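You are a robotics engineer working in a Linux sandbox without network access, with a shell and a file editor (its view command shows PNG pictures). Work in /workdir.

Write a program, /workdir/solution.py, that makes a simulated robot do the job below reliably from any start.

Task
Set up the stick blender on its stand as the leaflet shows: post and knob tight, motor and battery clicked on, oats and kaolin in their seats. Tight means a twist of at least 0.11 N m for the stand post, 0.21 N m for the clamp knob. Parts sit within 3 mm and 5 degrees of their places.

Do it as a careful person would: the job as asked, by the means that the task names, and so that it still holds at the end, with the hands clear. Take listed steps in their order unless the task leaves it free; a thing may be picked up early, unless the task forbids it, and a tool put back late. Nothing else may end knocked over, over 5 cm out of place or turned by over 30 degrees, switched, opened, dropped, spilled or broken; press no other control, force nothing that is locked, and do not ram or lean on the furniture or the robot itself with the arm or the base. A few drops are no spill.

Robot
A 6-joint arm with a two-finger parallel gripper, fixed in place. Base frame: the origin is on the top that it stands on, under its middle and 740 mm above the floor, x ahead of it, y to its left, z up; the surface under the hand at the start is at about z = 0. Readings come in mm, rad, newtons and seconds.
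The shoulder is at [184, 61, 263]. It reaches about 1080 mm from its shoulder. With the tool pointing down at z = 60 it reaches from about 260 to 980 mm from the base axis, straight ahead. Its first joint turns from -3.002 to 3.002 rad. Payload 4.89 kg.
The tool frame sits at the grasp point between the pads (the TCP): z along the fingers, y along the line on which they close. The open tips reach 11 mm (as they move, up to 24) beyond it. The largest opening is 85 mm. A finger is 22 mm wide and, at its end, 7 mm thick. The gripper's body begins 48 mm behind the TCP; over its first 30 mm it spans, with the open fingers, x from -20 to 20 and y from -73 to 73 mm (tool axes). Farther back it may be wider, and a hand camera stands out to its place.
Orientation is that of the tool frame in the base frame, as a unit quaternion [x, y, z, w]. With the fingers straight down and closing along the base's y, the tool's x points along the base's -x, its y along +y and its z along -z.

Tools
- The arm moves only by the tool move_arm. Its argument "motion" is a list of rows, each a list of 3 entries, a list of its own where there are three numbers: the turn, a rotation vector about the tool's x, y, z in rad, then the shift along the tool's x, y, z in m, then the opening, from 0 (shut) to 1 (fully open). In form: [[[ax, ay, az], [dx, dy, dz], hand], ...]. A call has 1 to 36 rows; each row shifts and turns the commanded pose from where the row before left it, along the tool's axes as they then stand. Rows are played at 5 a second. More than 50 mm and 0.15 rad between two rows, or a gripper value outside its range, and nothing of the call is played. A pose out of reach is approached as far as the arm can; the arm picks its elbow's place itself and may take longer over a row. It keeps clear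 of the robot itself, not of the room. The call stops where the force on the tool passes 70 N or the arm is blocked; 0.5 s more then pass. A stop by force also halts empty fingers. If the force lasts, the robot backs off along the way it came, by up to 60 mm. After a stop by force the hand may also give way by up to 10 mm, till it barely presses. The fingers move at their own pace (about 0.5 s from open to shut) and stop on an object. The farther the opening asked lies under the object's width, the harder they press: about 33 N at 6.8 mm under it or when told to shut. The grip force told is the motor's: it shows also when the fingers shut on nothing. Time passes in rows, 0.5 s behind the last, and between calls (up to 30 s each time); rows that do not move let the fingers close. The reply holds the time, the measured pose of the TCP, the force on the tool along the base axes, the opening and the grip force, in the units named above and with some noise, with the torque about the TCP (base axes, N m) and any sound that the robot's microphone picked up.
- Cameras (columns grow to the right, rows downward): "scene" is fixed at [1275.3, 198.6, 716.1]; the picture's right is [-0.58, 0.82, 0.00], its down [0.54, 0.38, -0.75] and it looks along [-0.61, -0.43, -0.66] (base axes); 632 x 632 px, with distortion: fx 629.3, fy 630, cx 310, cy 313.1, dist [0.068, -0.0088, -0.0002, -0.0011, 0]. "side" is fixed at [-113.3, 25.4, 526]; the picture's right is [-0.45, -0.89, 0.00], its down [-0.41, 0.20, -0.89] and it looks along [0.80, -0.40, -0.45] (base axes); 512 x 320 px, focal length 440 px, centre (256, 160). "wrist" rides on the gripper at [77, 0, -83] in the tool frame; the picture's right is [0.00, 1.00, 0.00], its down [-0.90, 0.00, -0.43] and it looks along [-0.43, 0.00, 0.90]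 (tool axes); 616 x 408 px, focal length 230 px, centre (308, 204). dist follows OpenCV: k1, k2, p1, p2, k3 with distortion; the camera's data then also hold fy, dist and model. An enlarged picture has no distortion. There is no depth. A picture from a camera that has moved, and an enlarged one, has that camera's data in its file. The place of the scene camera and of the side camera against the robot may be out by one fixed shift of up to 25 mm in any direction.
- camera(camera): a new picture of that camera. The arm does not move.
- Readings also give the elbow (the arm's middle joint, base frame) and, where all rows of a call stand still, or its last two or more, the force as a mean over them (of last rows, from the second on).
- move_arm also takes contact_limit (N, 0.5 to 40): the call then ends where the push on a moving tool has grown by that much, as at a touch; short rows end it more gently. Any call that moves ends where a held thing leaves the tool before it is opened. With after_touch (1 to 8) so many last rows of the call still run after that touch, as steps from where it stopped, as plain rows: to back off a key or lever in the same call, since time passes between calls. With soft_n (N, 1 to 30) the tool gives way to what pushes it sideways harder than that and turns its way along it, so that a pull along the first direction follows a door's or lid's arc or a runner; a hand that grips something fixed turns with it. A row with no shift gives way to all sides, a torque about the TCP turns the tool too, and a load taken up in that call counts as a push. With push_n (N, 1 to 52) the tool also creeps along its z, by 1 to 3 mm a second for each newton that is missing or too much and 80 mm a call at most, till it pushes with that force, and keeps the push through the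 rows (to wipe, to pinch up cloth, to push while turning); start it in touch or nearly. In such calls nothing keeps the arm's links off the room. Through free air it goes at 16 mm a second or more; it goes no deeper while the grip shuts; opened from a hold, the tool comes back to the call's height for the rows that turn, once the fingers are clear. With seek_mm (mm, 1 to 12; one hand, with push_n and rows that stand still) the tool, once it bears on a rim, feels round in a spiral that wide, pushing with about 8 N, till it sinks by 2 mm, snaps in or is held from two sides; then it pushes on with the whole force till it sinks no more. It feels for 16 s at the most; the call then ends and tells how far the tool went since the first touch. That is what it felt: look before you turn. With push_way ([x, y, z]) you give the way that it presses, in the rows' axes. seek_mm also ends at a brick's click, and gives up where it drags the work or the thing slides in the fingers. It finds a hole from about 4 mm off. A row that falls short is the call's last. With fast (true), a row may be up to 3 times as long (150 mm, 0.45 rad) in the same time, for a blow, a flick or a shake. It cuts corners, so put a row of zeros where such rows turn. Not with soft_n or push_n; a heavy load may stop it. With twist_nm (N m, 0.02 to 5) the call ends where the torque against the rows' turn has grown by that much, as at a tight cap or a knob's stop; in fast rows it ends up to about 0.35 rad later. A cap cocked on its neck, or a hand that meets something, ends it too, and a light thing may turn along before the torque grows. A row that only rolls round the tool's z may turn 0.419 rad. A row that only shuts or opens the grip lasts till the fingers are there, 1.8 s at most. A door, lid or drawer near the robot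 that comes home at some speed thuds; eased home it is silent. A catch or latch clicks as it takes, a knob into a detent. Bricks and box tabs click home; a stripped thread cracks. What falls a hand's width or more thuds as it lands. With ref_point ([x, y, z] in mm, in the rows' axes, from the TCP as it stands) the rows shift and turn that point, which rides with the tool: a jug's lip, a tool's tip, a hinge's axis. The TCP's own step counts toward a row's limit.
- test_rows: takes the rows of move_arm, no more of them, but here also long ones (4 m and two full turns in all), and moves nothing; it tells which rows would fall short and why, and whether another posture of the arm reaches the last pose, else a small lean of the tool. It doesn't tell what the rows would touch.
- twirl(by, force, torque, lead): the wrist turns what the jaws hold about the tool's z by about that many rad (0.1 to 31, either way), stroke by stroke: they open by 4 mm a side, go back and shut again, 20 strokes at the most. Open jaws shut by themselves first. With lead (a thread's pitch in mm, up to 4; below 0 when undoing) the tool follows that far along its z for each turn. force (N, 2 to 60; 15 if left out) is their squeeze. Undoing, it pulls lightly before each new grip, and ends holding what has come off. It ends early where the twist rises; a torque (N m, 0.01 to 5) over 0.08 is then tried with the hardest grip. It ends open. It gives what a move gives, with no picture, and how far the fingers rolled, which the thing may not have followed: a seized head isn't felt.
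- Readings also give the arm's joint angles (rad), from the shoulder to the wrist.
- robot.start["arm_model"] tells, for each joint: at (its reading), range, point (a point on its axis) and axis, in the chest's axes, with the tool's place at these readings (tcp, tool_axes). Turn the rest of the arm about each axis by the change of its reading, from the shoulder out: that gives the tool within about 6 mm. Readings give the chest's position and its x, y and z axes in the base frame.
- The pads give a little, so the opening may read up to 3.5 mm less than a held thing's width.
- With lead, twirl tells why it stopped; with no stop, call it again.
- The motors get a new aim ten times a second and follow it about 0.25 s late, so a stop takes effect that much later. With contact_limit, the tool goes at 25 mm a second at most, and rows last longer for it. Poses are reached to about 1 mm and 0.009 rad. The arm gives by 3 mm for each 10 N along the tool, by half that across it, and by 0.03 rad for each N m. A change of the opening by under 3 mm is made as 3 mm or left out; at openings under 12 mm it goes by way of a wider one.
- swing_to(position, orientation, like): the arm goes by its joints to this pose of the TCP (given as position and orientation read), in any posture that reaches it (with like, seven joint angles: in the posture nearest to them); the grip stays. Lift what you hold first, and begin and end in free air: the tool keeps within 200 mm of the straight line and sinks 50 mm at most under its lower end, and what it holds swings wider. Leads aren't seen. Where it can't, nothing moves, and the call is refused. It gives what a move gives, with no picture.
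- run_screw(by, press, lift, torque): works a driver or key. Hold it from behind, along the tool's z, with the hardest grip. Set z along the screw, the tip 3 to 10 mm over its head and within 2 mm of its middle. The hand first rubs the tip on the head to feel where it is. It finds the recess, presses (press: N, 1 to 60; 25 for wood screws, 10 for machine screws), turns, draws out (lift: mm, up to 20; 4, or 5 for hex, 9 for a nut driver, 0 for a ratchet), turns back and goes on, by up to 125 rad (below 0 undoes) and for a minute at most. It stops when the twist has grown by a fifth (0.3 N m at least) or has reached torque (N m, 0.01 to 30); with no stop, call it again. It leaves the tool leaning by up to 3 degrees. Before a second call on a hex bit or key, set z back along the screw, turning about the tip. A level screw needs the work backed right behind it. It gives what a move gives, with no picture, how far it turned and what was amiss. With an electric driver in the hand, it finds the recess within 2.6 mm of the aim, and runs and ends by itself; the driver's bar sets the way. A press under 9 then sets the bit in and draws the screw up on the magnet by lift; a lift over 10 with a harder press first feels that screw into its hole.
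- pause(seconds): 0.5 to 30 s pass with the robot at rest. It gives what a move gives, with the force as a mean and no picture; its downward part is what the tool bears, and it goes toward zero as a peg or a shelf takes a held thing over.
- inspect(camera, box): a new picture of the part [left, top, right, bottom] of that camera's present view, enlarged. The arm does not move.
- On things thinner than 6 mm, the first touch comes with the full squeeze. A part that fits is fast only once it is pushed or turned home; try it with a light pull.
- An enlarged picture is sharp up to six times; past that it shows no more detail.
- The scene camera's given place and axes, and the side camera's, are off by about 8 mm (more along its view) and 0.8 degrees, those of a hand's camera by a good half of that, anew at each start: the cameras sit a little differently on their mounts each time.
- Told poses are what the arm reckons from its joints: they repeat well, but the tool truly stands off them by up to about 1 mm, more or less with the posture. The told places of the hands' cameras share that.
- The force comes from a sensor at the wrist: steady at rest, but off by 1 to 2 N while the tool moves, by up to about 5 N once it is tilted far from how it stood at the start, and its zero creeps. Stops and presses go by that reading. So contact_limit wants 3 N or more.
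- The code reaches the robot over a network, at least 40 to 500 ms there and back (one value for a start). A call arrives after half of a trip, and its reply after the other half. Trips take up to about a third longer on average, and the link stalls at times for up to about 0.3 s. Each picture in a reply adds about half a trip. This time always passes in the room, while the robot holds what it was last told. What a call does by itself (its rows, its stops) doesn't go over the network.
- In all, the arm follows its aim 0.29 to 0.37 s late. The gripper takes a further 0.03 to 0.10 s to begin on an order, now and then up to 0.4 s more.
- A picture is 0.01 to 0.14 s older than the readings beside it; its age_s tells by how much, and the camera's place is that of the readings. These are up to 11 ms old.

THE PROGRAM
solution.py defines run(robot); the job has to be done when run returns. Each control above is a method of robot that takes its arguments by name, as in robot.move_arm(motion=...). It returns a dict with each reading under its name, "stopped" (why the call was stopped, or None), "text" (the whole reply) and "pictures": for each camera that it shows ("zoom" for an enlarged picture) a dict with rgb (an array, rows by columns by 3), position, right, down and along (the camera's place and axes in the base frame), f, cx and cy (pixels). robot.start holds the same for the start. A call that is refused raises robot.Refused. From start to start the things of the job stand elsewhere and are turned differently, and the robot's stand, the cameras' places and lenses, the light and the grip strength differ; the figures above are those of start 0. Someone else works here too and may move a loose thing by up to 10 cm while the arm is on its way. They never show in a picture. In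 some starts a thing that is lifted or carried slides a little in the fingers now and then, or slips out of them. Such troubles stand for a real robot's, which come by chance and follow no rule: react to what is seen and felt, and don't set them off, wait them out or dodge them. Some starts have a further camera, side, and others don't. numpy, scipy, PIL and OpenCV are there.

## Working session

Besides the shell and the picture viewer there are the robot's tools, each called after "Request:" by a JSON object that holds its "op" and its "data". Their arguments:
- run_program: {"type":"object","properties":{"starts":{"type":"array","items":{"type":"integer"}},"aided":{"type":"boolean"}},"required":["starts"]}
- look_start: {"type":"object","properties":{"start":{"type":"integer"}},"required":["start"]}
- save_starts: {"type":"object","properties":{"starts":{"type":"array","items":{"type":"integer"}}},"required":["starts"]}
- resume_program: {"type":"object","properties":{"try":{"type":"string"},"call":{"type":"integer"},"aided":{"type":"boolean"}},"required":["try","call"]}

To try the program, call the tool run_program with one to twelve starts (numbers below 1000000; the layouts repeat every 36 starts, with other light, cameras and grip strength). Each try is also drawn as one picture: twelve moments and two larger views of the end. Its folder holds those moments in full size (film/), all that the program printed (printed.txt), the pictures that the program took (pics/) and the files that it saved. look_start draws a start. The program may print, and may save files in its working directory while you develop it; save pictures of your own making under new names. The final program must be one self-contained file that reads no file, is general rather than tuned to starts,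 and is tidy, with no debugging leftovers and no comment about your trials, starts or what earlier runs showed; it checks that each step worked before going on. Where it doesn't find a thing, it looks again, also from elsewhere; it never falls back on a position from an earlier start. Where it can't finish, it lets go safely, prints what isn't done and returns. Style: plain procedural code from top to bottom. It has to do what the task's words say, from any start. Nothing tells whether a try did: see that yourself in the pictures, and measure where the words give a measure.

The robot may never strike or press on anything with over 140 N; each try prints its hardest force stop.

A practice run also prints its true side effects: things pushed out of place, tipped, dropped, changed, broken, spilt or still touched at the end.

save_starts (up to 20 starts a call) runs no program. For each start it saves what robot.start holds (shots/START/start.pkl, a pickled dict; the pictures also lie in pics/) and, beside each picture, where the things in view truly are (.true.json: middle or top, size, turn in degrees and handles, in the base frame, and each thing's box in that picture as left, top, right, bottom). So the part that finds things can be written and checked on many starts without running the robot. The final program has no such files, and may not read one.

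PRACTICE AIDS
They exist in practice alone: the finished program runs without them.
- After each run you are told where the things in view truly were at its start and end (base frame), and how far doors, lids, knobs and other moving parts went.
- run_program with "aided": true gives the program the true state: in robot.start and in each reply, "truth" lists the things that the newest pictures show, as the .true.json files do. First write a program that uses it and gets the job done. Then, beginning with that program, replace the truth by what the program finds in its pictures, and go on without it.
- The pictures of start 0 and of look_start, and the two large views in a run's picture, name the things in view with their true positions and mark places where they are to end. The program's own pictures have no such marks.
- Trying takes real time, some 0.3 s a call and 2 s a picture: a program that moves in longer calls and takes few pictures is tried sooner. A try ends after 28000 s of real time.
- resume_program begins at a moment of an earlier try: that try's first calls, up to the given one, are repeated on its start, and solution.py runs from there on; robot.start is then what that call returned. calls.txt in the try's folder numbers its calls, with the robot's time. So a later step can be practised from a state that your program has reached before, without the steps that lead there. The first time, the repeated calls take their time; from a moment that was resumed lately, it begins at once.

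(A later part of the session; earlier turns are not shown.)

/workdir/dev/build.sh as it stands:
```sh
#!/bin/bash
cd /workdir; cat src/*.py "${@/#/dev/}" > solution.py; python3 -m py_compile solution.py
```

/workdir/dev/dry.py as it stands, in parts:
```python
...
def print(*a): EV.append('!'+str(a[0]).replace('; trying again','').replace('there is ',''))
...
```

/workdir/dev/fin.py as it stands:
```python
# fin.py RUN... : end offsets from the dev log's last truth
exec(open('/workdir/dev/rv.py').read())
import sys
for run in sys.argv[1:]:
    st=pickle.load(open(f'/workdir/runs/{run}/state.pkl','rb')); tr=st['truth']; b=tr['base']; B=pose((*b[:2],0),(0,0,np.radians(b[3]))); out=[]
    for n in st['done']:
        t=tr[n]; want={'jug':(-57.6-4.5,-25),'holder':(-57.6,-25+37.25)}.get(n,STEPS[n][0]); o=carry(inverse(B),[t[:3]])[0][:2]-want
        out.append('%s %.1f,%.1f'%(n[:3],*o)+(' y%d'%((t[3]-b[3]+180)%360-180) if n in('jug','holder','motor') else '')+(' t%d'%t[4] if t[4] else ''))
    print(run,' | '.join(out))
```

```bash
cd /workdir; cp -r src /tmp/src_040; dev/build.sh; awk 'length>120' solution.py; wc -l solution.py; python3 -m pyflakes solution.py 2>&1 | head; grep -n -i -E "truth|open\(|pickle|imwrite|start [0-9]|trial|debug" solution.py; python3 - <<'EOF'
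import ast,builtins,re
src=open('/workdir/solution.py').read(); t=ast.parse(src)
top={n.name for n in t.body if isinstance(n,(ast.FunctionDef,ast.ClassDef))}
for n in t.body:
    if isinstance(n,ast.Assign): top|={x.id for k in n.targets for x in ast.walk(k) if isinstance(x,ast.Name)}
    if isinstance(n,(ast.Import,ast.ImportFrom)): top|={a.asname or a.name for a in n.names}
print('unused',[n for n in top if len(re.findall(r'\b'+n+r'\b',src))<2])
for f in t.body:
    if isinstance(f,ast.FunctionDef):
        loc={x.id for x in ast.walk(f) if isinstance(x,ast.Name) and not isinstance(x.ctx,ast.Load)}|{x.arg for x in ast.walk(f) if isinstance(x,ast.arg)}|{x.name for x in ast.walk(f) if isinstance(x,(ast.FunctionDef,ast.ExceptHandler))}
        bad={x.id for x in ast.walk(f) if isinstance(x,ast.Name)}-loc-top-set(dir(builtins))
        if bad: print(f.name,bad)
        sh=(loc&top)-{f.name}
        if sh: print('shadow',f.name,sh)
EOF
diff -r /tmp/src_037 src | head -220
```

```text
2304 solution.py
python3.13: No module named pyflakes
805:        trial = np.zeros(6)
806:        trial[free] = values
807:        T = placed(trial)
unused ['run']
diff -r /tmp/src_037/c_move.py src/c_move.py
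198c198,200
<         raise Trouble("the arm was stopped on its way")
---
>         if insist or state["reply"]["stopped"]:
>             raise Trouble("the arm was stopped on its way")
>         return False
diff -r /tmp/src_037/f_find.py src/f_find.py
288a289,297
> def three_views(name, T, away, margin=None):
>     """Pictures of a thing at the pose T from three sides; with a margin, enlarged to it."""
>     views = []
>     for _ in range(3):
>         go_to_see(name, T, away, views)
>         views.append(look() if margin is None else look(corners_of(name, T), margin))
>     return views
> 
> 
330c339,352
< def confirm(name, T):
---
> def propped(name, T, views):
>     """Fits a long part that lies near the pose T with an end up on another thing; the best pose and its share."""
>     middle = pose(carry(T, [centre_of(name)])[0]) @ spin(np.arctan2(T[1, 2], T[0, 2]))
>     steps, results = np.linspace(-1, 1, 7), []
>     for turn, floor in grid((0, np.pi), (0, PLATE_TOP)):
>         guess = middle @ spin(turn) @ inverse(middle) @ T
>         search = grid(range(-80, 81, 10), range(-24, 25, 6), [0], [0], 0.45 * steps, 0.24 * steps)
>         tilted = middle @ pose(turn=search[:, 3:]) @ inverse(middle) @ guess
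>         search[:, 2] = floor - carry(tilted, corners_of(name, np.eye(4)))[..., 2].min(1)
>         results.append(fit(name, guess, views, middle, (40, 12, 25, 0, 0.25, 0.12), search, blur=5.0))
>     return max(results, key=lambda result: result[1])
> 
> 
> def confirm(name, guess, fallen):
332,335c354,357
<     long = not upright(T) and HEIGHTS[name] > 100
<     go_to_see(name, T, 340)
<     view = look(corners_of(name, T), 75 if name == "jug" or long else 35)
<     T, share = best_near(name, T, view)
---
>     long = not upright(guess) and HEIGHTS[name] > 100
>     go_to_see(name, guess, 340)
>     view = look(corners_of(name, guess), 75 if name == "jug" or long else 35)
>     T, share = best_near(name, guess, view)
340c362,367
<     return min(share / (0.3 if name == "jug" else 0.42), colours / 0.3) - max(overlap(name, T) - 8, 0) / 15, T
---
>     if fallen and long and name != "jug" and colours > 0.35 and 0.3 < share < 0.6:
>         aslant, found = propped(name, guess, three_views(name, guess, 340, 75))
>         if found > 0.6:
>             T, share = aslant, found
>     needed = 0.58 if corners_of(name, guess)[:, 2].min() > 8 else 0.3 if name == "jug" else 0.42
>     return min(share / needed, colours / 0.3) - max(overlap(name, T) - 8, 0) / 15, T
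344c371,374
<     """The poses on the chart where the part may be, each with its score, the likeliest first."""
---
>     """The poses on the chart where the part may be, each with its score, the likeliest first.
> 
>     A part that has fallen may lie on its side, and on the base or on another part.
>     """
347,349c377,380
<     others = [piece for other, T in state["poses"].items() if other not in (name, "base")
<               for piece in cylinders_of(other, T)]
<     allowed[allowed] = distance(cells[allowed], (room(without=(name, "unknown"))[0], others)) > 8
---
>     allowed[allowed] = distance(cells[allowed], (room(without=("base", "unknown"))[0], [])) > 8
>     boxes, cylinders = room(without=(name, "unknown"))
>     bare = allowed.copy()
>     bare[allowed] = distance(cells[allowed], (boxes, cylinders[len(state["clutter"]):])) > 8
352c383,385
<              for score, T in candidates(chart, name, rest, allowed, 3)]
---
>              for score, T in candidates(chart, name, rest, bare, 3)]
>     for rest in rests[HEIGHTS[name] > 100:] if fallen and name != "jug" else ():
>         found += candidates(chart, name, raised(rest, PLATE_TOP), allowed & ~bare, 2)
359c392
<     for score, T in found[:5]:
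---
>     for score, T in found[:8 if fallen else 5]:
361c394
<             best = max(best, confirm(name, T), key=lambda result: result[0])
---
>             best = max(best, confirm(name, T, fallen), key=lambda result: result[0])
364c397
<                 best = max([best] + [confirm(name, T) for score, T in closer[:1] if score > 0.35],
---
>                 best = max([best] + [confirm(name, T, fallen) for score, T in closer[:1] if score > 0.35],
373c406
<     seat, views = seat_of(name), []
---
>     seat = seat_of(name)
375,377c408
<     for _ in range(3):
<         go_to_see(name, seat, 280, views)
<         views.append(look(corners_of(name, seat), 25))
---
>     views = three_views(name, seat, 280, 25)
401a433,438
> def look_round(name, spot):
>     """Looks for the part on the table round this spot and notes its pose; True if it is there."""
>     views = three_views(name, pose(spot * (1, 1, 0)), 430)
>     return pick_out(name, chart_of(views, spot[:2] - 330, spot[:2] + 330, 3.0), True)
> 
> 
408,414c445,446
<             last, views = pose(last[:3, 3] * (1, 1, 0)), []
<             if np.linalg.norm(last[:2, 3] - seat_of(name)[:2, 3]) < 45 and at_seat(name):
<                 return
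<             for _ in range(3):
<                 go_to_see(name, last, 430, views)
<                 views.append(look())
<             if pick_out(name, chart_of(views, last[:2, 3] - 330, last[:2, 3] + 330, 3.0), True):
---
>             spot = last[:3, 3]
>             if np.linalg.norm(spot[:2] - seat_of(name)[:2, 3]) < 45 and at_seat(name) or look_round(name, spot):
diff -r /tmp/src_037/g_plan.py src/g_plan.py
150c150
<     score = np.minimum(gaps - girth, 90) - 1000 * (gaps < girth + 15)
---
>     score = np.minimum(gaps - girth, 90) - 250 * (gaps < girth + 15) - 1000 * (gaps < min(girth, 60) + 15)
diff -r /tmp/src_037/i_steps.py src/i_steps.py
42,45c42
<         views = []
<         for _ in range(3):
<             go_to_see("base", base, 430, views)
<             views.append(look())
---
>         views = three_views("base", base, 430)
251a249,259
> def check_beside(name):
>     """Measures the loose parts that the named one has come to rest against, for it may have knocked them."""
>     balls = part_balls(name, state["poses"][name])
>     for other in [part for part in state["poses"] if part not in (name, "base", *state["done"])]:
>         T = state["poses"][other]
>         if (distance(balls[:, :3], ([], cylinders_of(other, T))) - balls[:, 3]).min() < 20:
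>             go_to_see(other, T, 340)
>             if not still_there(other, 12):
>                 look_round(other, T[:3, 3])
> 
> 
268a277
>         check_beside(part)
```

Request:
{"op": "run_program", "data": {"starts": [34,35,229,230,231,232,233,234,235,236]}}

```text
start 34: the program ran to its end; ended at 2004 s after 710 calls; force stops 0; side effects: none; picture: runs/040_start34/film.png
truly, at the start (base frame, mm): blender stand base middle [719.0, -298.0, 15.0], turned 15.0 degrees; blending jug middle [954.0, -303.0, 60.0], turned 90.0 degrees; stand blender shaft middle [898.0, -128.0, 90.0], turned -176.0 degrees; splash lid middle [492.0, -359.0, 17.0], turned 176.0 degrees; holder arm middle [489.0, -234.0, 7.0], turned 91.0 degrees; oats dose jar middle [360.0, -423.0, 28.0], turned 110.0 degrees; kaolin dose jar middle [387.0, -160.0, 28.0], turned 154.0 degrees; stand post middle [744.0, -91.0, 13.0], turned 155.0 degrees; clamp knob middle [365.0, -253.0, 11.0], turned -164.0 degrees; blender motor middle [1069.0, -256.0, 23.0], turned 23.0 degrees; battery pack middle [585.0, 0.0, 22.0], turned 125.0 degrees; letter n block middle [255.0, -198.0, 12.0], turned -90.0 degrees; letter a block middle [255.0, -133.0, 12.0], turned 180.0 degrees; letter l block middle [200.0, -198.0, 12.0], turned 0.0 degrees; letter t block middle [200.0, -133.0, 12.0], turned 180.0 degrees; lock wedge middle [145.0, -243.0, 11.0], turned 180.0 degrees
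truly, at the end (base frame, mm): blender stand base middle [719.0, -297.0, 15.0], turned 15.0 degrees; blending jug middle [666.0, -338.0, 76.0], turned 16.0 degrees; stand blender shaft middle [671.0, -337.0, 110.0], turned 161.0 degrees; splash lid middle [671.0, -337.0, 147.0], turned 177.0 degrees; holder arm middle [661.0, -301.0, 171.0], turned 16.0 degrees; oats dose jar middle [807.0, -311.0, 44.0], turned -175.0 degrees; kaolin dose jar middle [785.0, -232.0, 44.0], turned -71.0 degrees; stand post middle [648.0, -254.0, 104.0], turned 147.0 degrees; clamp knob middle [648.0, -254.0, 189.0], turned -179.0 degrees; blender motor middle [671.0, -337.0, 244.0], turned 16.0 degrees; battery pack middle [671.0, -337.0, 313.0], turned 112.0 degrees
truly, parts that move: light switch rocker turns from -7 (shut) to 7 (open) degrees: 7 at the start, 7 to 7 on the way, 7 at the end
the post has left the fingers; trying again
the post has left the fingers; trying again
the lid does not sit in its place; trying again
The blender is set up.

start 35: the program ran to its end; ended at 1743 s after 636 calls; force stops 0; side effects: none; picture: runs/040_start35/film.png
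truly, at the start (base frame, mm): blender stand base middle [620.0, -302.0, 15.0], turned -97.0 degrees; blending jug middle [931.0, -323.0, 60.0], turned 96.0 degrees; stand blender shaft middle [791.0, -279.0, 90.0], turned 174.0 degrees; splash lid middle [334.0, -399.0, 17.0], turned -165.0 degrees; holder arm middle [389.0, -244.0, 7.0], turned 91.0 degrees; oats dose jar middle [672.0, -59.0, 28.0], turned -166.0 degrees; kaolin dose jar middle [488.0, -22.0, 28.0], turned 54.0 degrees; stand post middle [272.0, -106.0, 13.0], turned -49.0 degrees; clamp knob middle [584.0, -40.0, 11.0], turned 40.0 degrees; blender motor middle [795.0, -50.0, 23.0], turned 25.0 degrees; battery pack middle [196.0, -255.0, 22.0], turned -162.0 degrees; letter a block middle [205.0, -133.0, 12.0], turned 180.0 degrees; letter n block middle [205.0, -198.0, 12.0], turned -90.0 degrees; blender stand leaflet middle [655.0, -542.0, 133.0], turned 180.0 degrees; letter t block middle [150.0, -133.0, 12.0], turned 180.0 degrees; letter l block middle [150.0, -198.0, 12.0], turned 0.0 degrees
truly, at the end (base frame, mm): blender stand base middle [620.0, -302.0, 15.0], turned -97.0 degrees; blending jug middle [602.0, -236.0, 76.0], turned -97.0 degrees; stand blender shaft middle [602.0, -242.0, 110.0], turned 167.0 degrees; splash lid middle [603.0, -242.0, 147.0], turned -127.0 degrees; holder arm middle [639.0, -246.0, 171.0], turned -97.0 degrees; oats dose jar middle [574.0, -377.0, 44.0], turned -113.0 degrees; kaolin dose jar middle [657.0, -387.0, 44.0], turned 33.0 degrees; stand post middle [687.0, -251.0, 104.0], turned 68.0 degrees; clamp knob middle [687.0, -251.0, 189.0], turned 11.0 degrees; blender motor middle [602.0, -242.0, 244.0], turned -97.0 degrees; battery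 pack middle [602.0, -242.0, 313.0], turned -139.0 degrees
The blender is set up.

start 229: the program ran to its end; ended at 1500 s after 527 calls; force stops 0; side effects: none; picture: runs/040_start229/film.png
truly, at the start (base frame, mm): blender stand base middle [678.0, -290.0, 15.0], turned 76.0 degrees; blending jug middle [955.0, -293.0, 60.0], turned 93.0 degrees; stand blender shaft middle [838.0, -163.0, 90.0], turned 171.0 degrees; splash lid middle [476.0, -302.0, 17.0], turned 1.0 degrees; holder arm middle [595.0, -59.0, 7.0], turned -76.0 degrees; oats dose jar middle [357.0, -424.0, 28.0], turned 55.0 degrees; kaolin dose jar middle [457.0, -89.0, 28.0], turned -141.0 degrees; stand post middle [314.0, -225.0, 13.0], turned -130.0 degrees; clamp knob middle [366.0, -355.0, 11.0], turned -179.0 degrees; blender motor middle [856.0, -34.0, 23.0], turned -150.0 degrees; battery pack middle [477.0, -195.0, 22.0], turned 39.0 degrees
truly, at the end (base frame, mm): blender stand base middle [678.0, -290.0, 15.0], turned 76.0 degrees; blending jug middle [687.0, -357.0, 76.0], turned 75.0 degrees; stand blender shaft middle [688.0, -352.0, 110.0], turned 139.0 degrees; splash lid middle [688.0, -353.0, 147.0], turned 1.0 degrees; holder arm middle [652.0, -343.0, 171.0], turned 76.0 degrees; oats dose jar middle [732.0, -221.0, 44.0], turned 46.0 degrees; kaolin dose jar middle [653.0, -200.0, 44.0], turned -155.0 degrees; stand post middle [606.0, -331.0, 104.0], turned 125.0 degrees; clamp knob middle [606.0, -331.0, 189.0], turned -162.0 degrees; blender motor middle [688.0, -352.0, 244.0], turned 73.0 degrees; battery pack middle [688.0, -352.0, 313.0], turned 36.0 degrees
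truly, parts that move: light switch rocker turns from -7 (shut) to 7 (open) degrees: 7 at the start, 7 to 7 on the way, 7 at the end
the post has left the fingers; trying again
The blender is set up.

start 230: the program ran to its end; ended at 1503 s after 639 calls; force stops 0; side effects: none; picture: runs/040_start230/film.png
truly, at the start (base frame, mm): blender stand base middle [766.0, -147.0, 15.0], turned 74.0 degrees; blending jug middle [1006.0, -332.0, 60.0], turned 144.0 degrees; stand blender shaft middle [926.0, -152.0, 90.0], turned 177.0 degrees; splash lid middle [566.0, -356.0, 17.0], turned 171.0 degrees; holder arm middle [579.0, -194.0, 7.0], turned 23.0 degrees; oats dose jar middle [419.0, -336.0, 28.0], turned -160.0 degrees; kaolin dose jar middle [392.0, -224.0, 28.0], turned -161.0 degrees; stand post middle [436.0, -505.0, 13.0], turned 82.0 degrees; clamp knob middle [585.0, -32.0, 11.0], turned -105.0 degrees; blender motor middle [1063.0, -67.0, 23.0], turned -124.0 degrees; battery pack middle [365.0, -96.0, 22.0], turned -180.0 degrees; letter a block middle [305.0, -133.0, 12.0], turned 180.0 degrees
truly, at the end (base frame, mm): blender stand base middle [766.0, -147.0, 15.0], turned 74.0 degrees; blending jug middle [773.0, -214.0, 76.0], turned 74.0 degrees; stand blender shaft middle [774.0, -209.0, 110.0], turned 161.0 degrees; splash lid middle [774.0, -209.0, 147.0], turned -178.0 degrees; holder arm middle [738.0, -198.0, 171.0], turned 74.0 degrees; oats dose jar middle [823.0, -79.0, 44.0], turned -176.0 degrees; kaolin dose jar middle [744.0, -57.0, 44.0], turned -117.0 degrees; stand post middle [692.0, -185.0, 104.0], turned -16.0 degrees; clamp knob middle [692.0, -185.0, 189.0], turned -137.0 degrees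; blender motor middle [774.0, -209.0, 244.0], turned 74.0 degrees; battery pack middle [774.0, -209.0, 313.0], turned 105.0 degrees
truly, parts that move: light switch rocker turns from -7 (shut) to 7 (open) degrees: 7 at the start, 7 to 7 on the way, 7 at the end
The blender is set up.

start 231: the program ran to its end; ended at 1280 s after 521 calls; force stops 0; side effects: none; picture: runs/040_start231/film.png
truly, at the start (base frame, mm): blender stand base middle [237.0, -635.0, 15.0], turned -134.0 degrees; blending jug middle [354.0, -850.0, 60.0], turned 137.0 degrees; stand blender shaft middle [490.0, -601.0, 90.0], turned 172.0 degrees; splash lid middle [38.0, -543.0, 17.0], turned 139.0 degrees; holder arm middle [144.0, -488.0, 7.0], turned -139.0 degrees; oats dose jar middle [-118.0, -641.0, 28.0], turned 46.0 degrees; kaolin dose jar middle [211.0, -326.0, 28.0], turned -106.0 degrees; stand post middle [249.0, -438.0, 13.0], turned -143.0 degrees; clamp knob middle [406.0, -472.0, 11.0], turned 53.0 degrees; blender motor middle [398.0, -678.0, 23.0], turned -164.0 degrees; battery pack middle [103.0, -308.0, 22.0], turned 79.0 degrees
truly, at the end (base frame, mm): blender stand base middle [238.0, -635.0, 15.0], turned -134.0 degrees; blending jug middle [263.0, -573.0, 76.0], turned -134.0 degrees; stand blender shaft middle [260.0, -577.0, 110.0], turned 143.0 degrees; splash lid middle [260.0, -576.0, 147.0], turned 109.0 degrees; holder arm middle [286.0, -602.0, 171.0], turned -134.0 degrees; oats dose jar middle [155.0, -668.0, 44.0], turned -178.0 degrees; kaolin dose jar middle [215.0, -725.0, 44.0], turned -120.0 degrees; stand post middle [321.0, -636.0, 104.0], turned 30.0 degrees; clamp knob middle [321.0, -636.0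, 189.0], turned 99.0 degrees; blender motor middle [260.0, -577.0, 244.0], turned -135.0 degrees; battery pack middle [260.0, -577.0, 313.0], turned 81.0 degrees
truly, parts that move: light switch rocker turns from -7 (shut) to 7 (open) degrees: 7 at the start, 7 to 7 on the way, 7 at the end
The blender is set up.

start 232: the program ran to its end; ended at 1315 s after 519 calls; force stops 0; side effects: none; picture: runs/040_start232/film.png
truly, at the start (base frame, mm): blender stand base middle [755.0, -313.0, 15.0], turned 176.0 degrees; blending jug middle [1047.0, -381.0, 60.0], turned 86.0 degrees; stand blender shaft middle [989.0, -184.0, 90.0], turned -176.0 degrees; splash lid middle [432.0, -403.0, 17.0], turned -11.0 degrees; holder arm middle [533.0, -290.0, 7.0], turned 92.0 degrees; oats dose jar middle [538.0, 5.0, 28.0], turned 53.0 degrees; kaolin dose jar middle [418.0, -237.0, 28.0], turned 155.0 degrees; stand post middle [803.0, -87.0, 13.0], turned 86.0 degrees; clamp knob middle [574.0, -99.0, 11.0], turned -28.0 degrees; blender motor middle [895.0, -71.0, 23.0], turned -111.0 degrees; battery pack middle [730.0, -92.0, 22.0], turned -28.0 degrees; soap stamp leaflet middle [135.0, -467.0, 133.0], turned 180.0 degrees; lock wedge middle [195.0, -243.0, 11.0], turned 180.0 degrees; letter l block middle [250.0, -198.0, 12.0], turned 0.0 degrees; letter n block middle [305.0, -198.0, 12.0], turned -90.0 degrees; stamp holder middle [135.0, -168.0, 18.0], turned 180.0 degrees
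truly, at the end (base frame, mm): blender stand base middle [755.0, -314.0, 15.0], turned 176.0 degrees; blending jug middle [820.0, -294.0, 76.0], turned 176.0 degrees; stand blender shaft middle [815.0, -293.0, 110.0], turned 165.0 degrees; splash lid middle [814.0, -293.0, 147.0], turned 0.0 degrees; holder arm middle [812.0, -330.0, 171.0], turned 176.0 degrees; oats dose jar middle [677.0, -271.0, 44.0], turned 34.0 degrees; kaolin dose jar middle [672.0, -354.0, 44.0], turned 137.0 degrees; stand post middle [808.0, -378.0, 104.0], turned 131.0 degrees; clamp knob middle [808.0, -378.0, 189.0], turned -91.0 degrees; blender motor middle [815.0, -293.0, 244.0], turned 176.0 degrees; battery pack middle [815.0, -293.0, 313.0], turned -47.0 degrees
truly, parts that move: light switch rocker turns from -7 (shut) to 7 (open) degrees: 7 at the start, 7 to 7 on the way, 7 at the end
The blender is set up.

start 233: the program ran to its end; ended at 1310 s after 532 calls; force stops 0; side effects: none; picture: runs/040_start233/film.png
truly, at the start (base frame, mm): blender stand base middle [647.0, -338.0, 15.0], turned 89.0 degrees; blending jug middle [850.0, -363.0, 60.0], turned -91.0 degrees; stand blender shaft middle [818.0, -211.0, 90.0], turned -168.0 degrees; splash lid middle [372.0, -399.0, 17.0], turned 176.0 degrees; holder arm middle [600.0, -124.0, 7.0], turned -112.0 degrees; oats dose jar middle [225.0, -99.0, 28.0], turned 93.0 degrees; kaolin dose jar middle [224.0, -238.0, 28.0], turned 133.0 degrees; stand post middle [365.0, -273.0, 13.0], turned -160.0 degrees; clamp knob middle [499.0, -286.0, 11.0], turned 144.0 degrees; blender motor middle [778.0, -116.0, 23.0], turned -3.0 degrees; battery pack middle [387.0, -139.0, 22.0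], turned -157.0 degrees; letter n block middle [155.0, -248.0, 12.0], turned -90.0 degrees; letter a block middle [155.0, -183.0, 12.0], turned 180.0 degrees; letter l block middle [100.0, -248.0, 12.0], turned 0.0 degrees; letter t block middle [100.0, -183.0, 12.0], turned 180.0 degrees; lock wedge middle [45.0, -293.0, 11.0], turned 180.0 degrees
truly, at the end (base frame, mm): blender stand base middle [646.0, -338.0, 15.0], turned 89.0 degrees; blending jug middle [669.0, -402.0, 76.0], turned 89.0 degrees; stand blender shaft middle [670.0, -397.0, 110.0], turned 175.0 degrees; splash lid middle [671.0, -397.0, 147.0], turned -171.0 degrees; holder arm middle [633.0, -395.0, 171.0], turned 88.0 degrees; oats dose jar middle [683.0, -258.0, 44.0], turned 152.0 degrees; kaolin dose jar middle [601.0, -257.0, 44.0], turned 26.0 degrees; stand post middle [585.0, -394.0, 104.0], turned -18.0 degrees; clamp knob middle [585.0, -394.0, 189.0], turned 156.0 degrees; blender motor middle [670.0, -397.0, 244.0], turned 89.0 degrees; battery pack middle [670.0, -397.0, 313.0], turned 157.0 degrees
truly, parts that move: light switch rocker turns from -7 (shut) to 7 (open) degrees: 7 at the start, 7 to 7 on the way, 7 at the end
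The blender is set up.

start 234: the program ran to its end; ended at 1261 s after 492 calls; force stops 0; side effects: none; picture: runs/040_start234/film.png
truly, at the start (base frame, mm): blender stand base middle [658.0, -345.0, 15.0], turned -165.0 degrees; blending jug middle [920.0, -336.0, 60.0], turned -102.0 degrees; stand blender shaft middle [825.0, -119.0, 90.0], turned 173.0 degrees; splash lid middle [395.0, -402.0, 17.0], turned -176.0 degrees; holder arm middle [571.0, -131.0, 7.0], turned -9.0 degrees; oats dose jar middle [492.0, -172.0, 28.0], turned 176.0 degrees; kaolin dose jar middle [356.0, -525.0, 28.0], turned 109.0 degrees; stand post middle [357.0, -207.0, 13.0], turned -42.0 degrees; clamp knob middle [379.0, -124.0, 11.0], turned -119.0 degrees; blender motor middle [715.0, -169.0, 23.0], turned 172.0 degrees; battery pack middle [410.0, -301.0, 22.0], turned -91.0 degrees; letter n block middle [205.0, -248.0, 12.0], turned -90.0 degrees; letter a block middle [205.0, -183.0, 12.0], turned 180.0 degrees; letter l block middle [150.0, -248.0, 12.0], turned 0.0 degrees; letter t block middle [150.0, -183.0, 12.0], turned 180.0 degrees; lock wedge middle [95.0, -293.0, 11.0], turned 180.0 degrees
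truly, at the end (base frame, mm): blender stand base middle [658.0, -346.0, 15.0], turned -165.0 degrees; blending jug middle [714.0, -306.0, 76.0], turned -166.0 degrees; stand blender shaft middle [708.0, -307.0, 110.0], turned 156.0 degrees; splash lid middle [709.0, -307.0, 147.0], turned -146.0 degrees; holder arm middle [717.0, -342.0, 171.0], turned -165.0 degrees; oats dose jar middle [572.0, -331.0, 44.0], turned -169.0 degrees; kaolin dose jar middle [592.0, -411.0, 44.0], turned 124.0 degrees; stand post middle [729.0, -389.0, 104.0], turned 120.0 degrees; clamp knob middle [729.0, -389.0, 189.0], turned -163.0 degrees; blender motor middle [708.0, -307.0, 244.0], turned -168.0 degrees; battery pack middle [708.0, -307.0, 313.0], turned -61.0 degrees
truly, parts that move: light switch rocker turns from -7 (shut) to 7 (open) degrees: 7 at the start, 7 to 7 on the way, 7 at the end
The blender is set up.

start 235: the program ran to its end; ended at 1358 s after 495 calls; force stops 0; side effects: none; picture: runs/040_start235/film.png
truly, at the start (base frame, mm): blender stand base middle [689.0, -283.0, 15.0], turned 77.0 degrees; blending jug middle [976.0, -279.0, 60.0], turned -84.0 degrees; stand blender shaft middle [868.0, -276.0, 90.0], turned 179.0 degrees; splash lid middle [395.0, -381.0, 17.0], turned -144.0 degrees; holder arm middle [483.0, -253.0, 7.0], turned 90.0 degrees; oats dose jar middle [260.0, -261.0, 28.0], turned 155.0 degrees; kaolin dose jar middle [360.0, -254.0, 28.0], turned -87.0 degrees; stand post middle [587.0, -43.0, 13.0], turned 127.0 degrees; clamp knob middle [452.0, -171.0, 11.0], turned -52.0 degrees; blender motor middle [737.0, -76.0, 23.0], turned -142.0 degrees; battery pack middle [417.0, -83.0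, 22.0], turned -173.0 degrees; letter n block middle [255.0, -198.0, 12.0], turned -90.0 degrees; soap stamp leaflet middle [85.0, -467.0, 133.0], turned 180.0 degrees; letter l block middle [200.0, -198.0, 12.0], turned 0.0 degrees; lock wedge middle [145.0, -243.0, 11.0], turned 180.0 degrees; letter a block middle [255.0, -133.0, 12.0], turned 180.0 degrees
truly, at the end (base frame, mm): blender stand base middle [689.0, -283.0, 15.0], turned 77.0 degrees; blending jug middle [700.0, -349.0, 76.0], turned 77.0 degrees; stand blender shaft middle [701.0, -344.0, 110.0], turned 167.0 degrees; splash lid middle [702.0, -345.0, 147.0], turned -126.0 degrees; holder arm middle [664.0, -336.0, 171.0], turned 77.0 degrees; oats dose jar middle [743.0, -213.0, 44.0], turned -113.0 degrees; kaolin dose jar middle [663.0, -194.0, 44.0], turned -70.0 degrees; stand post middle [617.0, -325.0, 104.0], turned -58.0 degrees; clamp knob middle [617.0, -325.0, 189.0], turned -65.0 degrees; blender motor middle [701.0, -344.0, 244.0], turned 79.0 degrees; battery pack middle [701.0, -344.0, 313.0], turned 144.0 degrees
truly, parts that move: light switch rocker turns from -7 (shut) to 7 (open) degrees: 7 at the start, 7 to 7 on the way, 7 at the end
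The blender is set up.

start 236: the program ran to its end; ended at 1461 s after 594 calls; force stops 0; side effects: none; picture: runs/040_start236/film.png
truly, at the start (base frame, mm): blender stand base middle [700.0, -233.0, 15.0], turned 122.0 degrees; blending jug middle [1019.0, -413.0, 60.0], turned -116.0 degrees; stand blender shaft middle [952.0, -222.0, 90.0], turned -176.0 degrees; splash lid middle [483.0, -421.0, 17.0], turned 179.0 degrees; holder arm middle [471.0, -283.0, 7.0], turned 80.0 degrees; oats dose jar middle [364.0, -428.0, 28.0], turned -125.0 degrees; kaolin dose jar middle [447.0, -144.0, 28.0], turned 11.0 degrees; stand post middle [596.0, -416.0, 88.0], turned 170.0 degrees; clamp knob middle [523.0, -138.0, 11.0], turned -21.0 degrees; blender motor middle [763.0, -454.0, 23.0], turned -28.0 degrees; battery pack middle [357.0, -238.0, 22.0], turned -93.0 degrees
truly, at the end (base frame, mm): blender stand base middle [700.0, -233.0, 15.0], turned 122.0 degrees; blending jug middle [754.0, -275.0, 76.0], turned 121.0 degrees; stand blender shaft middle [751.0, -269.0, 110.0], turned -175.0 degrees; splash lid middle [752.0, -270.0, 147.0], turned -150.0 degrees; holder arm middle [720.0, -289.0, 171.0], turned 121.0 degrees; oats dose jar middle [689.0, -145.0, 44.0], turned -67.0 degrees; kaolin dose jar middle [619.0, -189.0, 44.0], turned 31.0 degrees; stand post middle [679.0, -314.0, 104.0], turned 172.0 degrees; clamp knob middle [679.0, -314.0, 189.0], turned -3.0 degrees; blender motor middle [751.0, -269.0, 244.0], turned 121.0 degrees; battery pack middle [751.0, -269.0, 313.0], turned -77.0 degrees
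truly, parts that move: light switch rocker turns from -7 (shut) to 7 (open) degrees: 7 at the start, 7 to 7 on the way, 7 at the end
the shaft has left the fingers; trying again
The blender is set up.
```

```bash
cd /workdir; cp solution.py /tmp/final_040.py; cat > /tmp/m.py <<'EOF'
import numpy as np
# base(x,y,yaw) jug(x,y,z,yaw) shaft lid holder(x,y,z,yaw) oats kaolin post knob motor(x,y,z,yaw) battery
D={34:[(719,-297,15),(666,-338,76,16),(671,-337,110),(671,-337,147),(661,-301,171,16),(807,-311,44),(785,-232,44),(648,-254,104),(648,-254,189),(671,-337,244,16),(671,-337,313)],
35:[(620,-302,-97),(602,-236,76,-97),(602,-242,110),(603,-242,147),(639,-246,171,-97),(574,-377,44),(657,-387,44),(687,-251,104),(687,-251,189),(602,-242,244,-97),(602,-242,313)],
229:[(678,-290,76),(687,-357,76,75),(688,-352,110),(688,-353,147),(652,-343,171,76),(732,-221,44),(653,-200,44),(606,-331,104),(606,-331,189),(688,-352,244,73),(688,-352,313)],
230:[(766,-147,74),(773,-214,76,74),(774,-209,110),(774,-209,147),(738,-198,171,74),(823,-79,44),(744,-57,44),(692,-185,104),(692,-185,189),(774,-209,244,74),(774,-209,313)],
231:[(238,-635,-134),(263,-573,76,-134),(260,-577,110),(260,-576,147),(286,-602,171,-134),(155,-668,44),(215,-725,44),(321,-636,104),(321,-636,189),(260,-577,244,-135),(260,-577,313)],
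232:[(755,-314,176),(820,-294,76,176),(815,-293,110),(814,-293,147),(812,-330,171,176),(677,-271,44),(672,-354,44),(808,-378,104),(808,-378,189),(815,-293,244,176),(815,-293,313)],
233:[(646,-338,89),(669,-402,76,89),(670,-397,110),(671,-397,147),(633,-395,171,88),(683,-258,44),(601,-257,44),(585,-394,104),(585,-394,189),(670,-397,244,89),(670,-397,313)],
234:[(658,-346,-165),(714,-306,76,-166),(708,-307,110),(709,-307,147),(717,-342,171,-165),(572,-331,44),(592,-411,44),(729,-389,104),(729,-389,189),(708,-307,244,-168),(708,-307,313)],
235:[(689,-283,77),(700,-349,76,77),(701,-344,110),(702,-345,147),(664,-336,171,77),(743,-213,44),(663,-194,44),(617,-325,104),(617,-325,189),(701,-344,244,79),(701,-344,313)],
236:[(700,-233,122),(754,-275,76,121),(751,-269,110),(752,-270,147),(720,-289,171,121),(689,-145,44),(619,-189,44),(679,-314,104),(679,-314,189),(751,-269,244,121),(751,-269,313)]}
N='jug shaft lid holder oats kaolin post knob motor battery'.split()
W=[(-62.1,-25,76),(-57.6,-25,110),(-57.6,-25,147),(-57.6,12.25,171),(80.6,-36,44),(80.6,46.1,44),(-57.6,60,104),(-57.6,60,189),(-57.6,-25,244),(-57.6,-25,313)]
for s,(b,*P) in D.items():
    e=[];a=[]
    for n,w,p in zip(N,W,P):
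        z=(complex(*p[:2])-complex(*b[:2]))*np.exp(-1j*np.radians(b[2])); e.append(np.hypot(abs(z-complex(*w[:2])),p[2]-w[2]))
        if len(p)>3: a.append((p[3]-b[2]+180)%360-180)
    print(s,'worst mm %.1f'%max(e),N[int(np.argmax(e))],'yaw jug/holder/motor',a)
EOF
python3 /tmp/m.py; head -3 runs/040_start34/calls.txt; for r in runs/03[2567]_start*/; do grep -a -h -E "BUTTONS|fit in_hand motor" $r/log.txt >/dev/null; done; python3 dev/fin.py $(ls -d runs/03[2567]_start* | xargs -n1 basename) 2>&1 | tail -45 | cut -c1-200
```

```text
34 worst mm 1.5 shaft yaw jug/holder/motor [1, 1, 1]
35 worst mm 1.5 jug yaw jug/holder/motor [0, 0, 0]
229 worst mm 1.1 lid yaw jug/holder/motor [-1, 0, -3]
230 worst mm 1.1 holder yaw jug/holder/motor [0, 0, 0]
231 worst mm 1.1 oats yaw jug/holder/motor [0, 0, -1]
232 worst mm 1.5 oats yaw jug/holder/motor [0, 0, 0]
233 worst mm 1.7 jug yaw jug/holder/motor [0, -1, 0]
234 worst mm 2.5 jug yaw jug/holder/motor [-1, 0, -3]
235 worst mm 1.6 lid yaw jug/holder/motor [0, 0, 2]
236 worst mm 2.6 jug yaw jug/holder/motor [-1, -1, -1]
1 1.9 s move_arm
2 8.4 s move_arm
3 8.7 s camera
032_start184 pos 0.4,0.1 | jug -45.7,37.4 y25 t80
032_start189 pos 0.7,0.1 | jug 0.2,-0.7 y0 | sha 1.6,-1.2 | lid 1.6,-2.2 | hol 1.3,-0.3 y1 | kno 0.7,0.1 | mot 1.6,-1.2 y-2 | bat 1.6,-1.2 | oat 0.0,-0.7 | kao -0.2,-0.6
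032_start190 pos 0.5,0.0 | jug -0.1,-0.2 y0 | sha 1.4,0.0 | lid 0.5,-1.0 | hol 1.1,-0.2 y0 | kno 0.5,0.0 | mot 1.4,0.0 y-1 | bat 1.4,0.0 | oat -0.3,-1.2 | kao 0.8,-0.2
032_start191 pos -0.4,-0.9 | jug 0.2,-0.9 y1 | sha -0.3,-1.0 | lid -0.3,-1.0 | hol -0.1,-1.2 y0 | kno -0.4,-0.9 | mot -0.3,-1.0 y0 | bat -0.3,-1.0 | oat 0.2,0.2 | kao 0.1,0.1
032_start192 pos 0.5,0.0 | jug -0.5,0.9 y0 | sha 0.0,1.0 | lid -1.0,1.0 | hol 0.4,0.8 y0 | kno 0.5,0.0 | mot 0.0,1.0 y0 | bat 0.0,1.0 | oat 0.0,0.4 | kao -0.4,1.3
032_start193 pos 0.2,0.9 | jug -0.5,-0.9 y0 | sha -0.1,0.3 | lid 0.1,-0.7 | hol 0.9,0.4 y-1 | kno 0.2,0.9 | mot -0.1,0.3 y1 | bat -0.1,0.3 | oat -0.3,-0.7 | kao 0.7,-0.1
032_start194 pos 0.7,0.7 | jug -0.4,-0.2 y0 | sha 0.2,0.2 | lid -0.5,-1.0 | hol 0.9,0.6 y0 | kno 0.7,0.7 | mot 0.2,0.2 y0 | bat 0.2,0.2 | oat 0.2,0.9 | kao -0.2,-0.1
032_start195 pos 0.7,0.4 | jug 0.2,1.3 y-1 | sha 0.6,0.5 | lid 2.0,0.5 | hol -0.2,0.1 y-1 | kno 0.7,0.4 | mot 0.6,0.5 y-3 | bat 0.6,0.5 | oat 0.8,-0.8 | kao 0.8,-0.8
032_start196 pos 0.3,-0.9 | jug -0.3,-0.4 y0 | sha 0.2,-0.1 | lid 0.2,-0.1 | hol 0.7,-1.2 y0 | kno 0.3,-0.9 | mot 0.2,-0.1 y1 | bat 0.2,-0.1 | oat 1.1,-0.4 | kao 0.5,-1.3
032_start197 pos 0.5,0.0 | jug -1.5,-1.1 y0 | sha 0.0,-0.0 | lid 0.0,1.0 | hol 0.4,-0.2 y0 | kno 0.5,0.0 | mot 0.0,-0.0 y0 | bat 0.0,-0.0 | oat 0.1,-0.6 | kao 0.6,-0.7
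035_start198 pos 0.1,-0.1 | jug -1.6,-0.4 y0 | sha -0.8,0.3 | lid -0.8,0.3 | hol -0.4,-0.8 y-1 | kno 0.1,-0.1 | mot -0.8,0.3 y0 | bat -0.8,0.3 | oat 0.5,-1.3 | kao 0.7,-1.6
035_start199 pos 0.7,-0.3 | jug -0.7,-0.8 y1 | sha 0.9,-0.4 | lid -0.1,-0.6 | hol 0.3,0.2 y0 | kno 0.7,-0.3 | mot 0.6,0.6 y0 | bat 0.6,0.6 | oat -0.2,-0.9 | kao -0.7,-1.0
035_start200 pos -0.2,-0.8 | jug -0.5,-1.5 y1 | sha -0.0,-1.0 | lid -0.6,-1.9 | hol 0.2,-1.1 y1 | kno -0.2,-0.8 | mot -0.0,-1.0 y1 | bat -0.0,-1.0 | oat 0.5,0.1 | kao -0.3,0.2
035_start201 pos 0.1,0.2 | jug -0.9,-0.6 y0 | sha -0.4,-0.2 | lid -0.4,-0.2 | hol -0.7,-0.3 y0 | kno 0.1,0.2 | mot -0.4,-0.2 y1 | bat -0.4,-0.2 | oat 0.8,1.0 | kao -0.4,1.1
035_start202 pos 0.5,0.5 | jug -0.1,-0.6 y-1 | sha -0.3,0.8 | lid -0.3,0.8 | hol -0.3,-0.1 y-1 | kno 0.5,0.5 | mot -0.3,0.8 y1 | bat -0.3,0.8 | oat 0.1,-0.6 | kao 0.5,-0.9
035_start203 pos 0.1,0.1 | jug -0.2,-0.4 y0 | sha 1.4,-0.2 | lid 0.6,-1.4 | hol 0.2,0.0 y1 | kno 0.1,0.1 | mot 1.4,-0.2 y0 | bat 1.4,-0.2 | oat 0.8,-0.1 | kao 0.2,-0.8
035_start204 pos -0.5,-0.4 | jug -0.2,-0.9 y1 | sha 0.7,-0.5 | lid 0.4,-1.4 | hol 0.4,-1.0 y1 | kno -0.5,-0.4 | mot 0.7,-0.5 y1 | bat 0.7,-0.5 | oat -0.6,0.0 | kao -0.8,-0.4
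035_start205 pos 0.5,0.2 | jug -1.9,-0.6 y0 | sha 0.3,-0.1 | lid -1.0,0.3 | hol 1.0,0.4 y0 | kno 0.5,0.2 | mot 0.3,-0.1 y0 | bat 0.3,-0.1 | oat -0.7,0.0 | kao 0.1,0.1
035_start206 pos -0.5,-0.0 | jug -1.5,-1.1 y0 | sha -1.0,-0.0 | lid -1.0,-0.0 | hol -0.6,-0.3 y0 | kno -0.5,-0.0 | mot -1.0,-0.0 y0 | bat -1.0,-0.0 | oat 0.0,0.4 | kao -0.4,0.3
036_start207 pos 0.1,0.2 | jug -0.9,-0.6 y0 | sha -1.4,-0.2 | lid -1.4,-0.2 | hol -0.7,-0.3 y-1 | kno 0.1,0.2 | mot -1.4,-0.2 y0 | bat -1.4,-0.2 | oat -1.2,0.8 | kao -0.2,-0.9
036_start208 
036_start209 pos -0.3,0.1 | jug -0.3,-0.8 y0 | sha -0.8,-1.0 | lid 0.2,-0.0 | hol -0.8,-0.2 y0 | kno -0.3,0.1 | mot -0.8,-1.0 y-2 | bat -0.8,-1.0 | oat 0.6,-0.3 | kao -1.1,-0.2
036_start210 pos 0.6,0.0 | jug -0.9,1.0 y1 | sha 0.6,-0.0 | lid -0.4,-0.0 | hol 0.6,-0.2 y0 | kno 0.6,0.0 | mot 0.6,-0.0 y2 | bat 0.6,-0.0 | oat 0.4,-0.0 | kao -0.6,0.9
036_start211 pos -0.4,0.0 | jug -0.9,0.0 y0 | sha -0.4,0.0 | lid -0.4,0.0 | hol -0.4,-0.2 y0 | kno -0.4,0.0 | mot -0.4,0.0 y1 | bat -0.4,0.0 | oat 0.4,0.0 | kao 0.4,-0.1
036_start212 pos 0.5,-0.2 | jug -1.7,-0.3 y0 | sha -1.1,-0.5 | lid -1.3,0.5 | hol -0.0,-0.1 y-1 | kno 0.5,-0.2 | mot -1.1,-0.5 y0 | bat -1.1,-0.5 | oat 1.1,-0.7 | kao 0.2,0.1
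036_start213 pos 0.5,0.0 | jug -1.5,0.9 y0 | sha -1.0,-0.0 | lid -1.0,-0.0 | hol -0.6,-0.3 y0 | kno 0.5,0.0 | mot -1.0,-0.0 y-1 | bat -1.0,-0.0 | oat 0.1,-1.6 | kao 0.6,-0.7
036_start216 pos 0.7,0.1 | jug 0.2,0.3 y0 | sha 0.7,-0.1 | lid -0.3,-0.0 | hol 0.2,-1.2 y0 | kno 0.7,0.1 | mot 0.7,-0.1 y0 | bat 0.7,-0.1 | oat 1.1,0.2 | kao 0.8,0.3
036_start217 pos 0.6,0.2 | jug -0.4,-0.7 y0 | sha 0.2,-0.1 | lid 0.1,-1.1 | hol 0.4,-0.2 y0 | kno 0.6,0.2 | mot 0.2,-0.1 y1 | bat 0.2,-0.1 | oat -0.4,-0.1 | kao 0.6,-1.0
036_start218 pos 0.4,0.1 | jug 0.3,0.7 y0 | sha -0.2,0.9 | lid -1.2,0.9 | hol -0.1,-0.3 y0 | kno 0.4,0.1 | mot -0.2,0.9 y0 | bat -0.2,0.9 | oat 0.3,1.2 | kao -1.0,1.1
037_start208 pos -0.5,-0.6 | jug 0.1,-0.7 y0 | sha -0.3,-0.1 | lid 0.7,-0.2 | hol -0.6,-1.1 y-1 | kno -0.5,-0.6 | mot -0.3,-0.1 y-1 | bat -0.3,-0.1 | oat 0.0,-0.6 | kao -0.5,-1.2
037_start219 pos -0.0,0.3 | jug -1.6,-0.8 y0 | sha -1.2,0.7 | lid -0.2,0.8 | hol 0.0,-0.2 y-1 | kno -0.0,0.3 | mot -1.2,0.7 y-1 | bat -1.2,0.7 | oat -0.4,0.2 | kao -0.9,-0.5
037_start220 pos 0.4,0.1 | jug -0.7,-0.3 y0 | sha -0.2,-0.1 | lid -0.2,0.9 | hol -0.1,-0.3 y0 | kno 0.4,0.1 | mot -0.2,-0.1 y0 | bat -0.2,-0.1 | oat 0.4,0.2 | kao 1.1,0.2
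037_start221 pos 0.6,0.6 | jug -0.7,0.5 y0 | sha 0.1,1.2 | lid -0.1,0.2 | hol -0.1,0.1 y0 | kno 0.6,0.6 | mot 0.1,1.2 y-1 | bat 0.1,1.2 | oat -0.1,-0.6 | kao 0.9,-0.5
037_start222 pos 0.7,1.0 | jug -1.8,0.2 y0 | sha -1.3,0.0 | lid -0.3,-1.0 | hol -0.0,-0.2 y-1 | kno 0.7,1.0 | mot -1.3,0.0 y-1 | bat -1.3,0.0 | oat -0.8,-0.8 | kao -0.9,0.1
037_start223 pos 0.7,0.1 | jug -0.3,0.2 y0 | sha 1.2,-0.1 | lid 0.2,-1.0 | hol 0.2,-0.2 y0 | kno 0.7,0.1 | mot 1.2,-0.1 y0 | bat 1.2,-0.1 | oat 0.6,-0.3 | kao 0.9,-0.3
037_start224 pos 0.6,0.0 | jug 0.1,-0.0 y0
037_start225 pos 0.7,0.1 | jug 1.1,-1.8 y-1 | sha 0.6,-1.1 | lid 0.6,-1.1 | hol 0.3,-0.2 y0 | kno 0.7,0.1 | mot 0.6,-1.1 y0 | bat 0.6,-1.1 | oat 1.0,-0.8 | kao 0.8,-0.7
```

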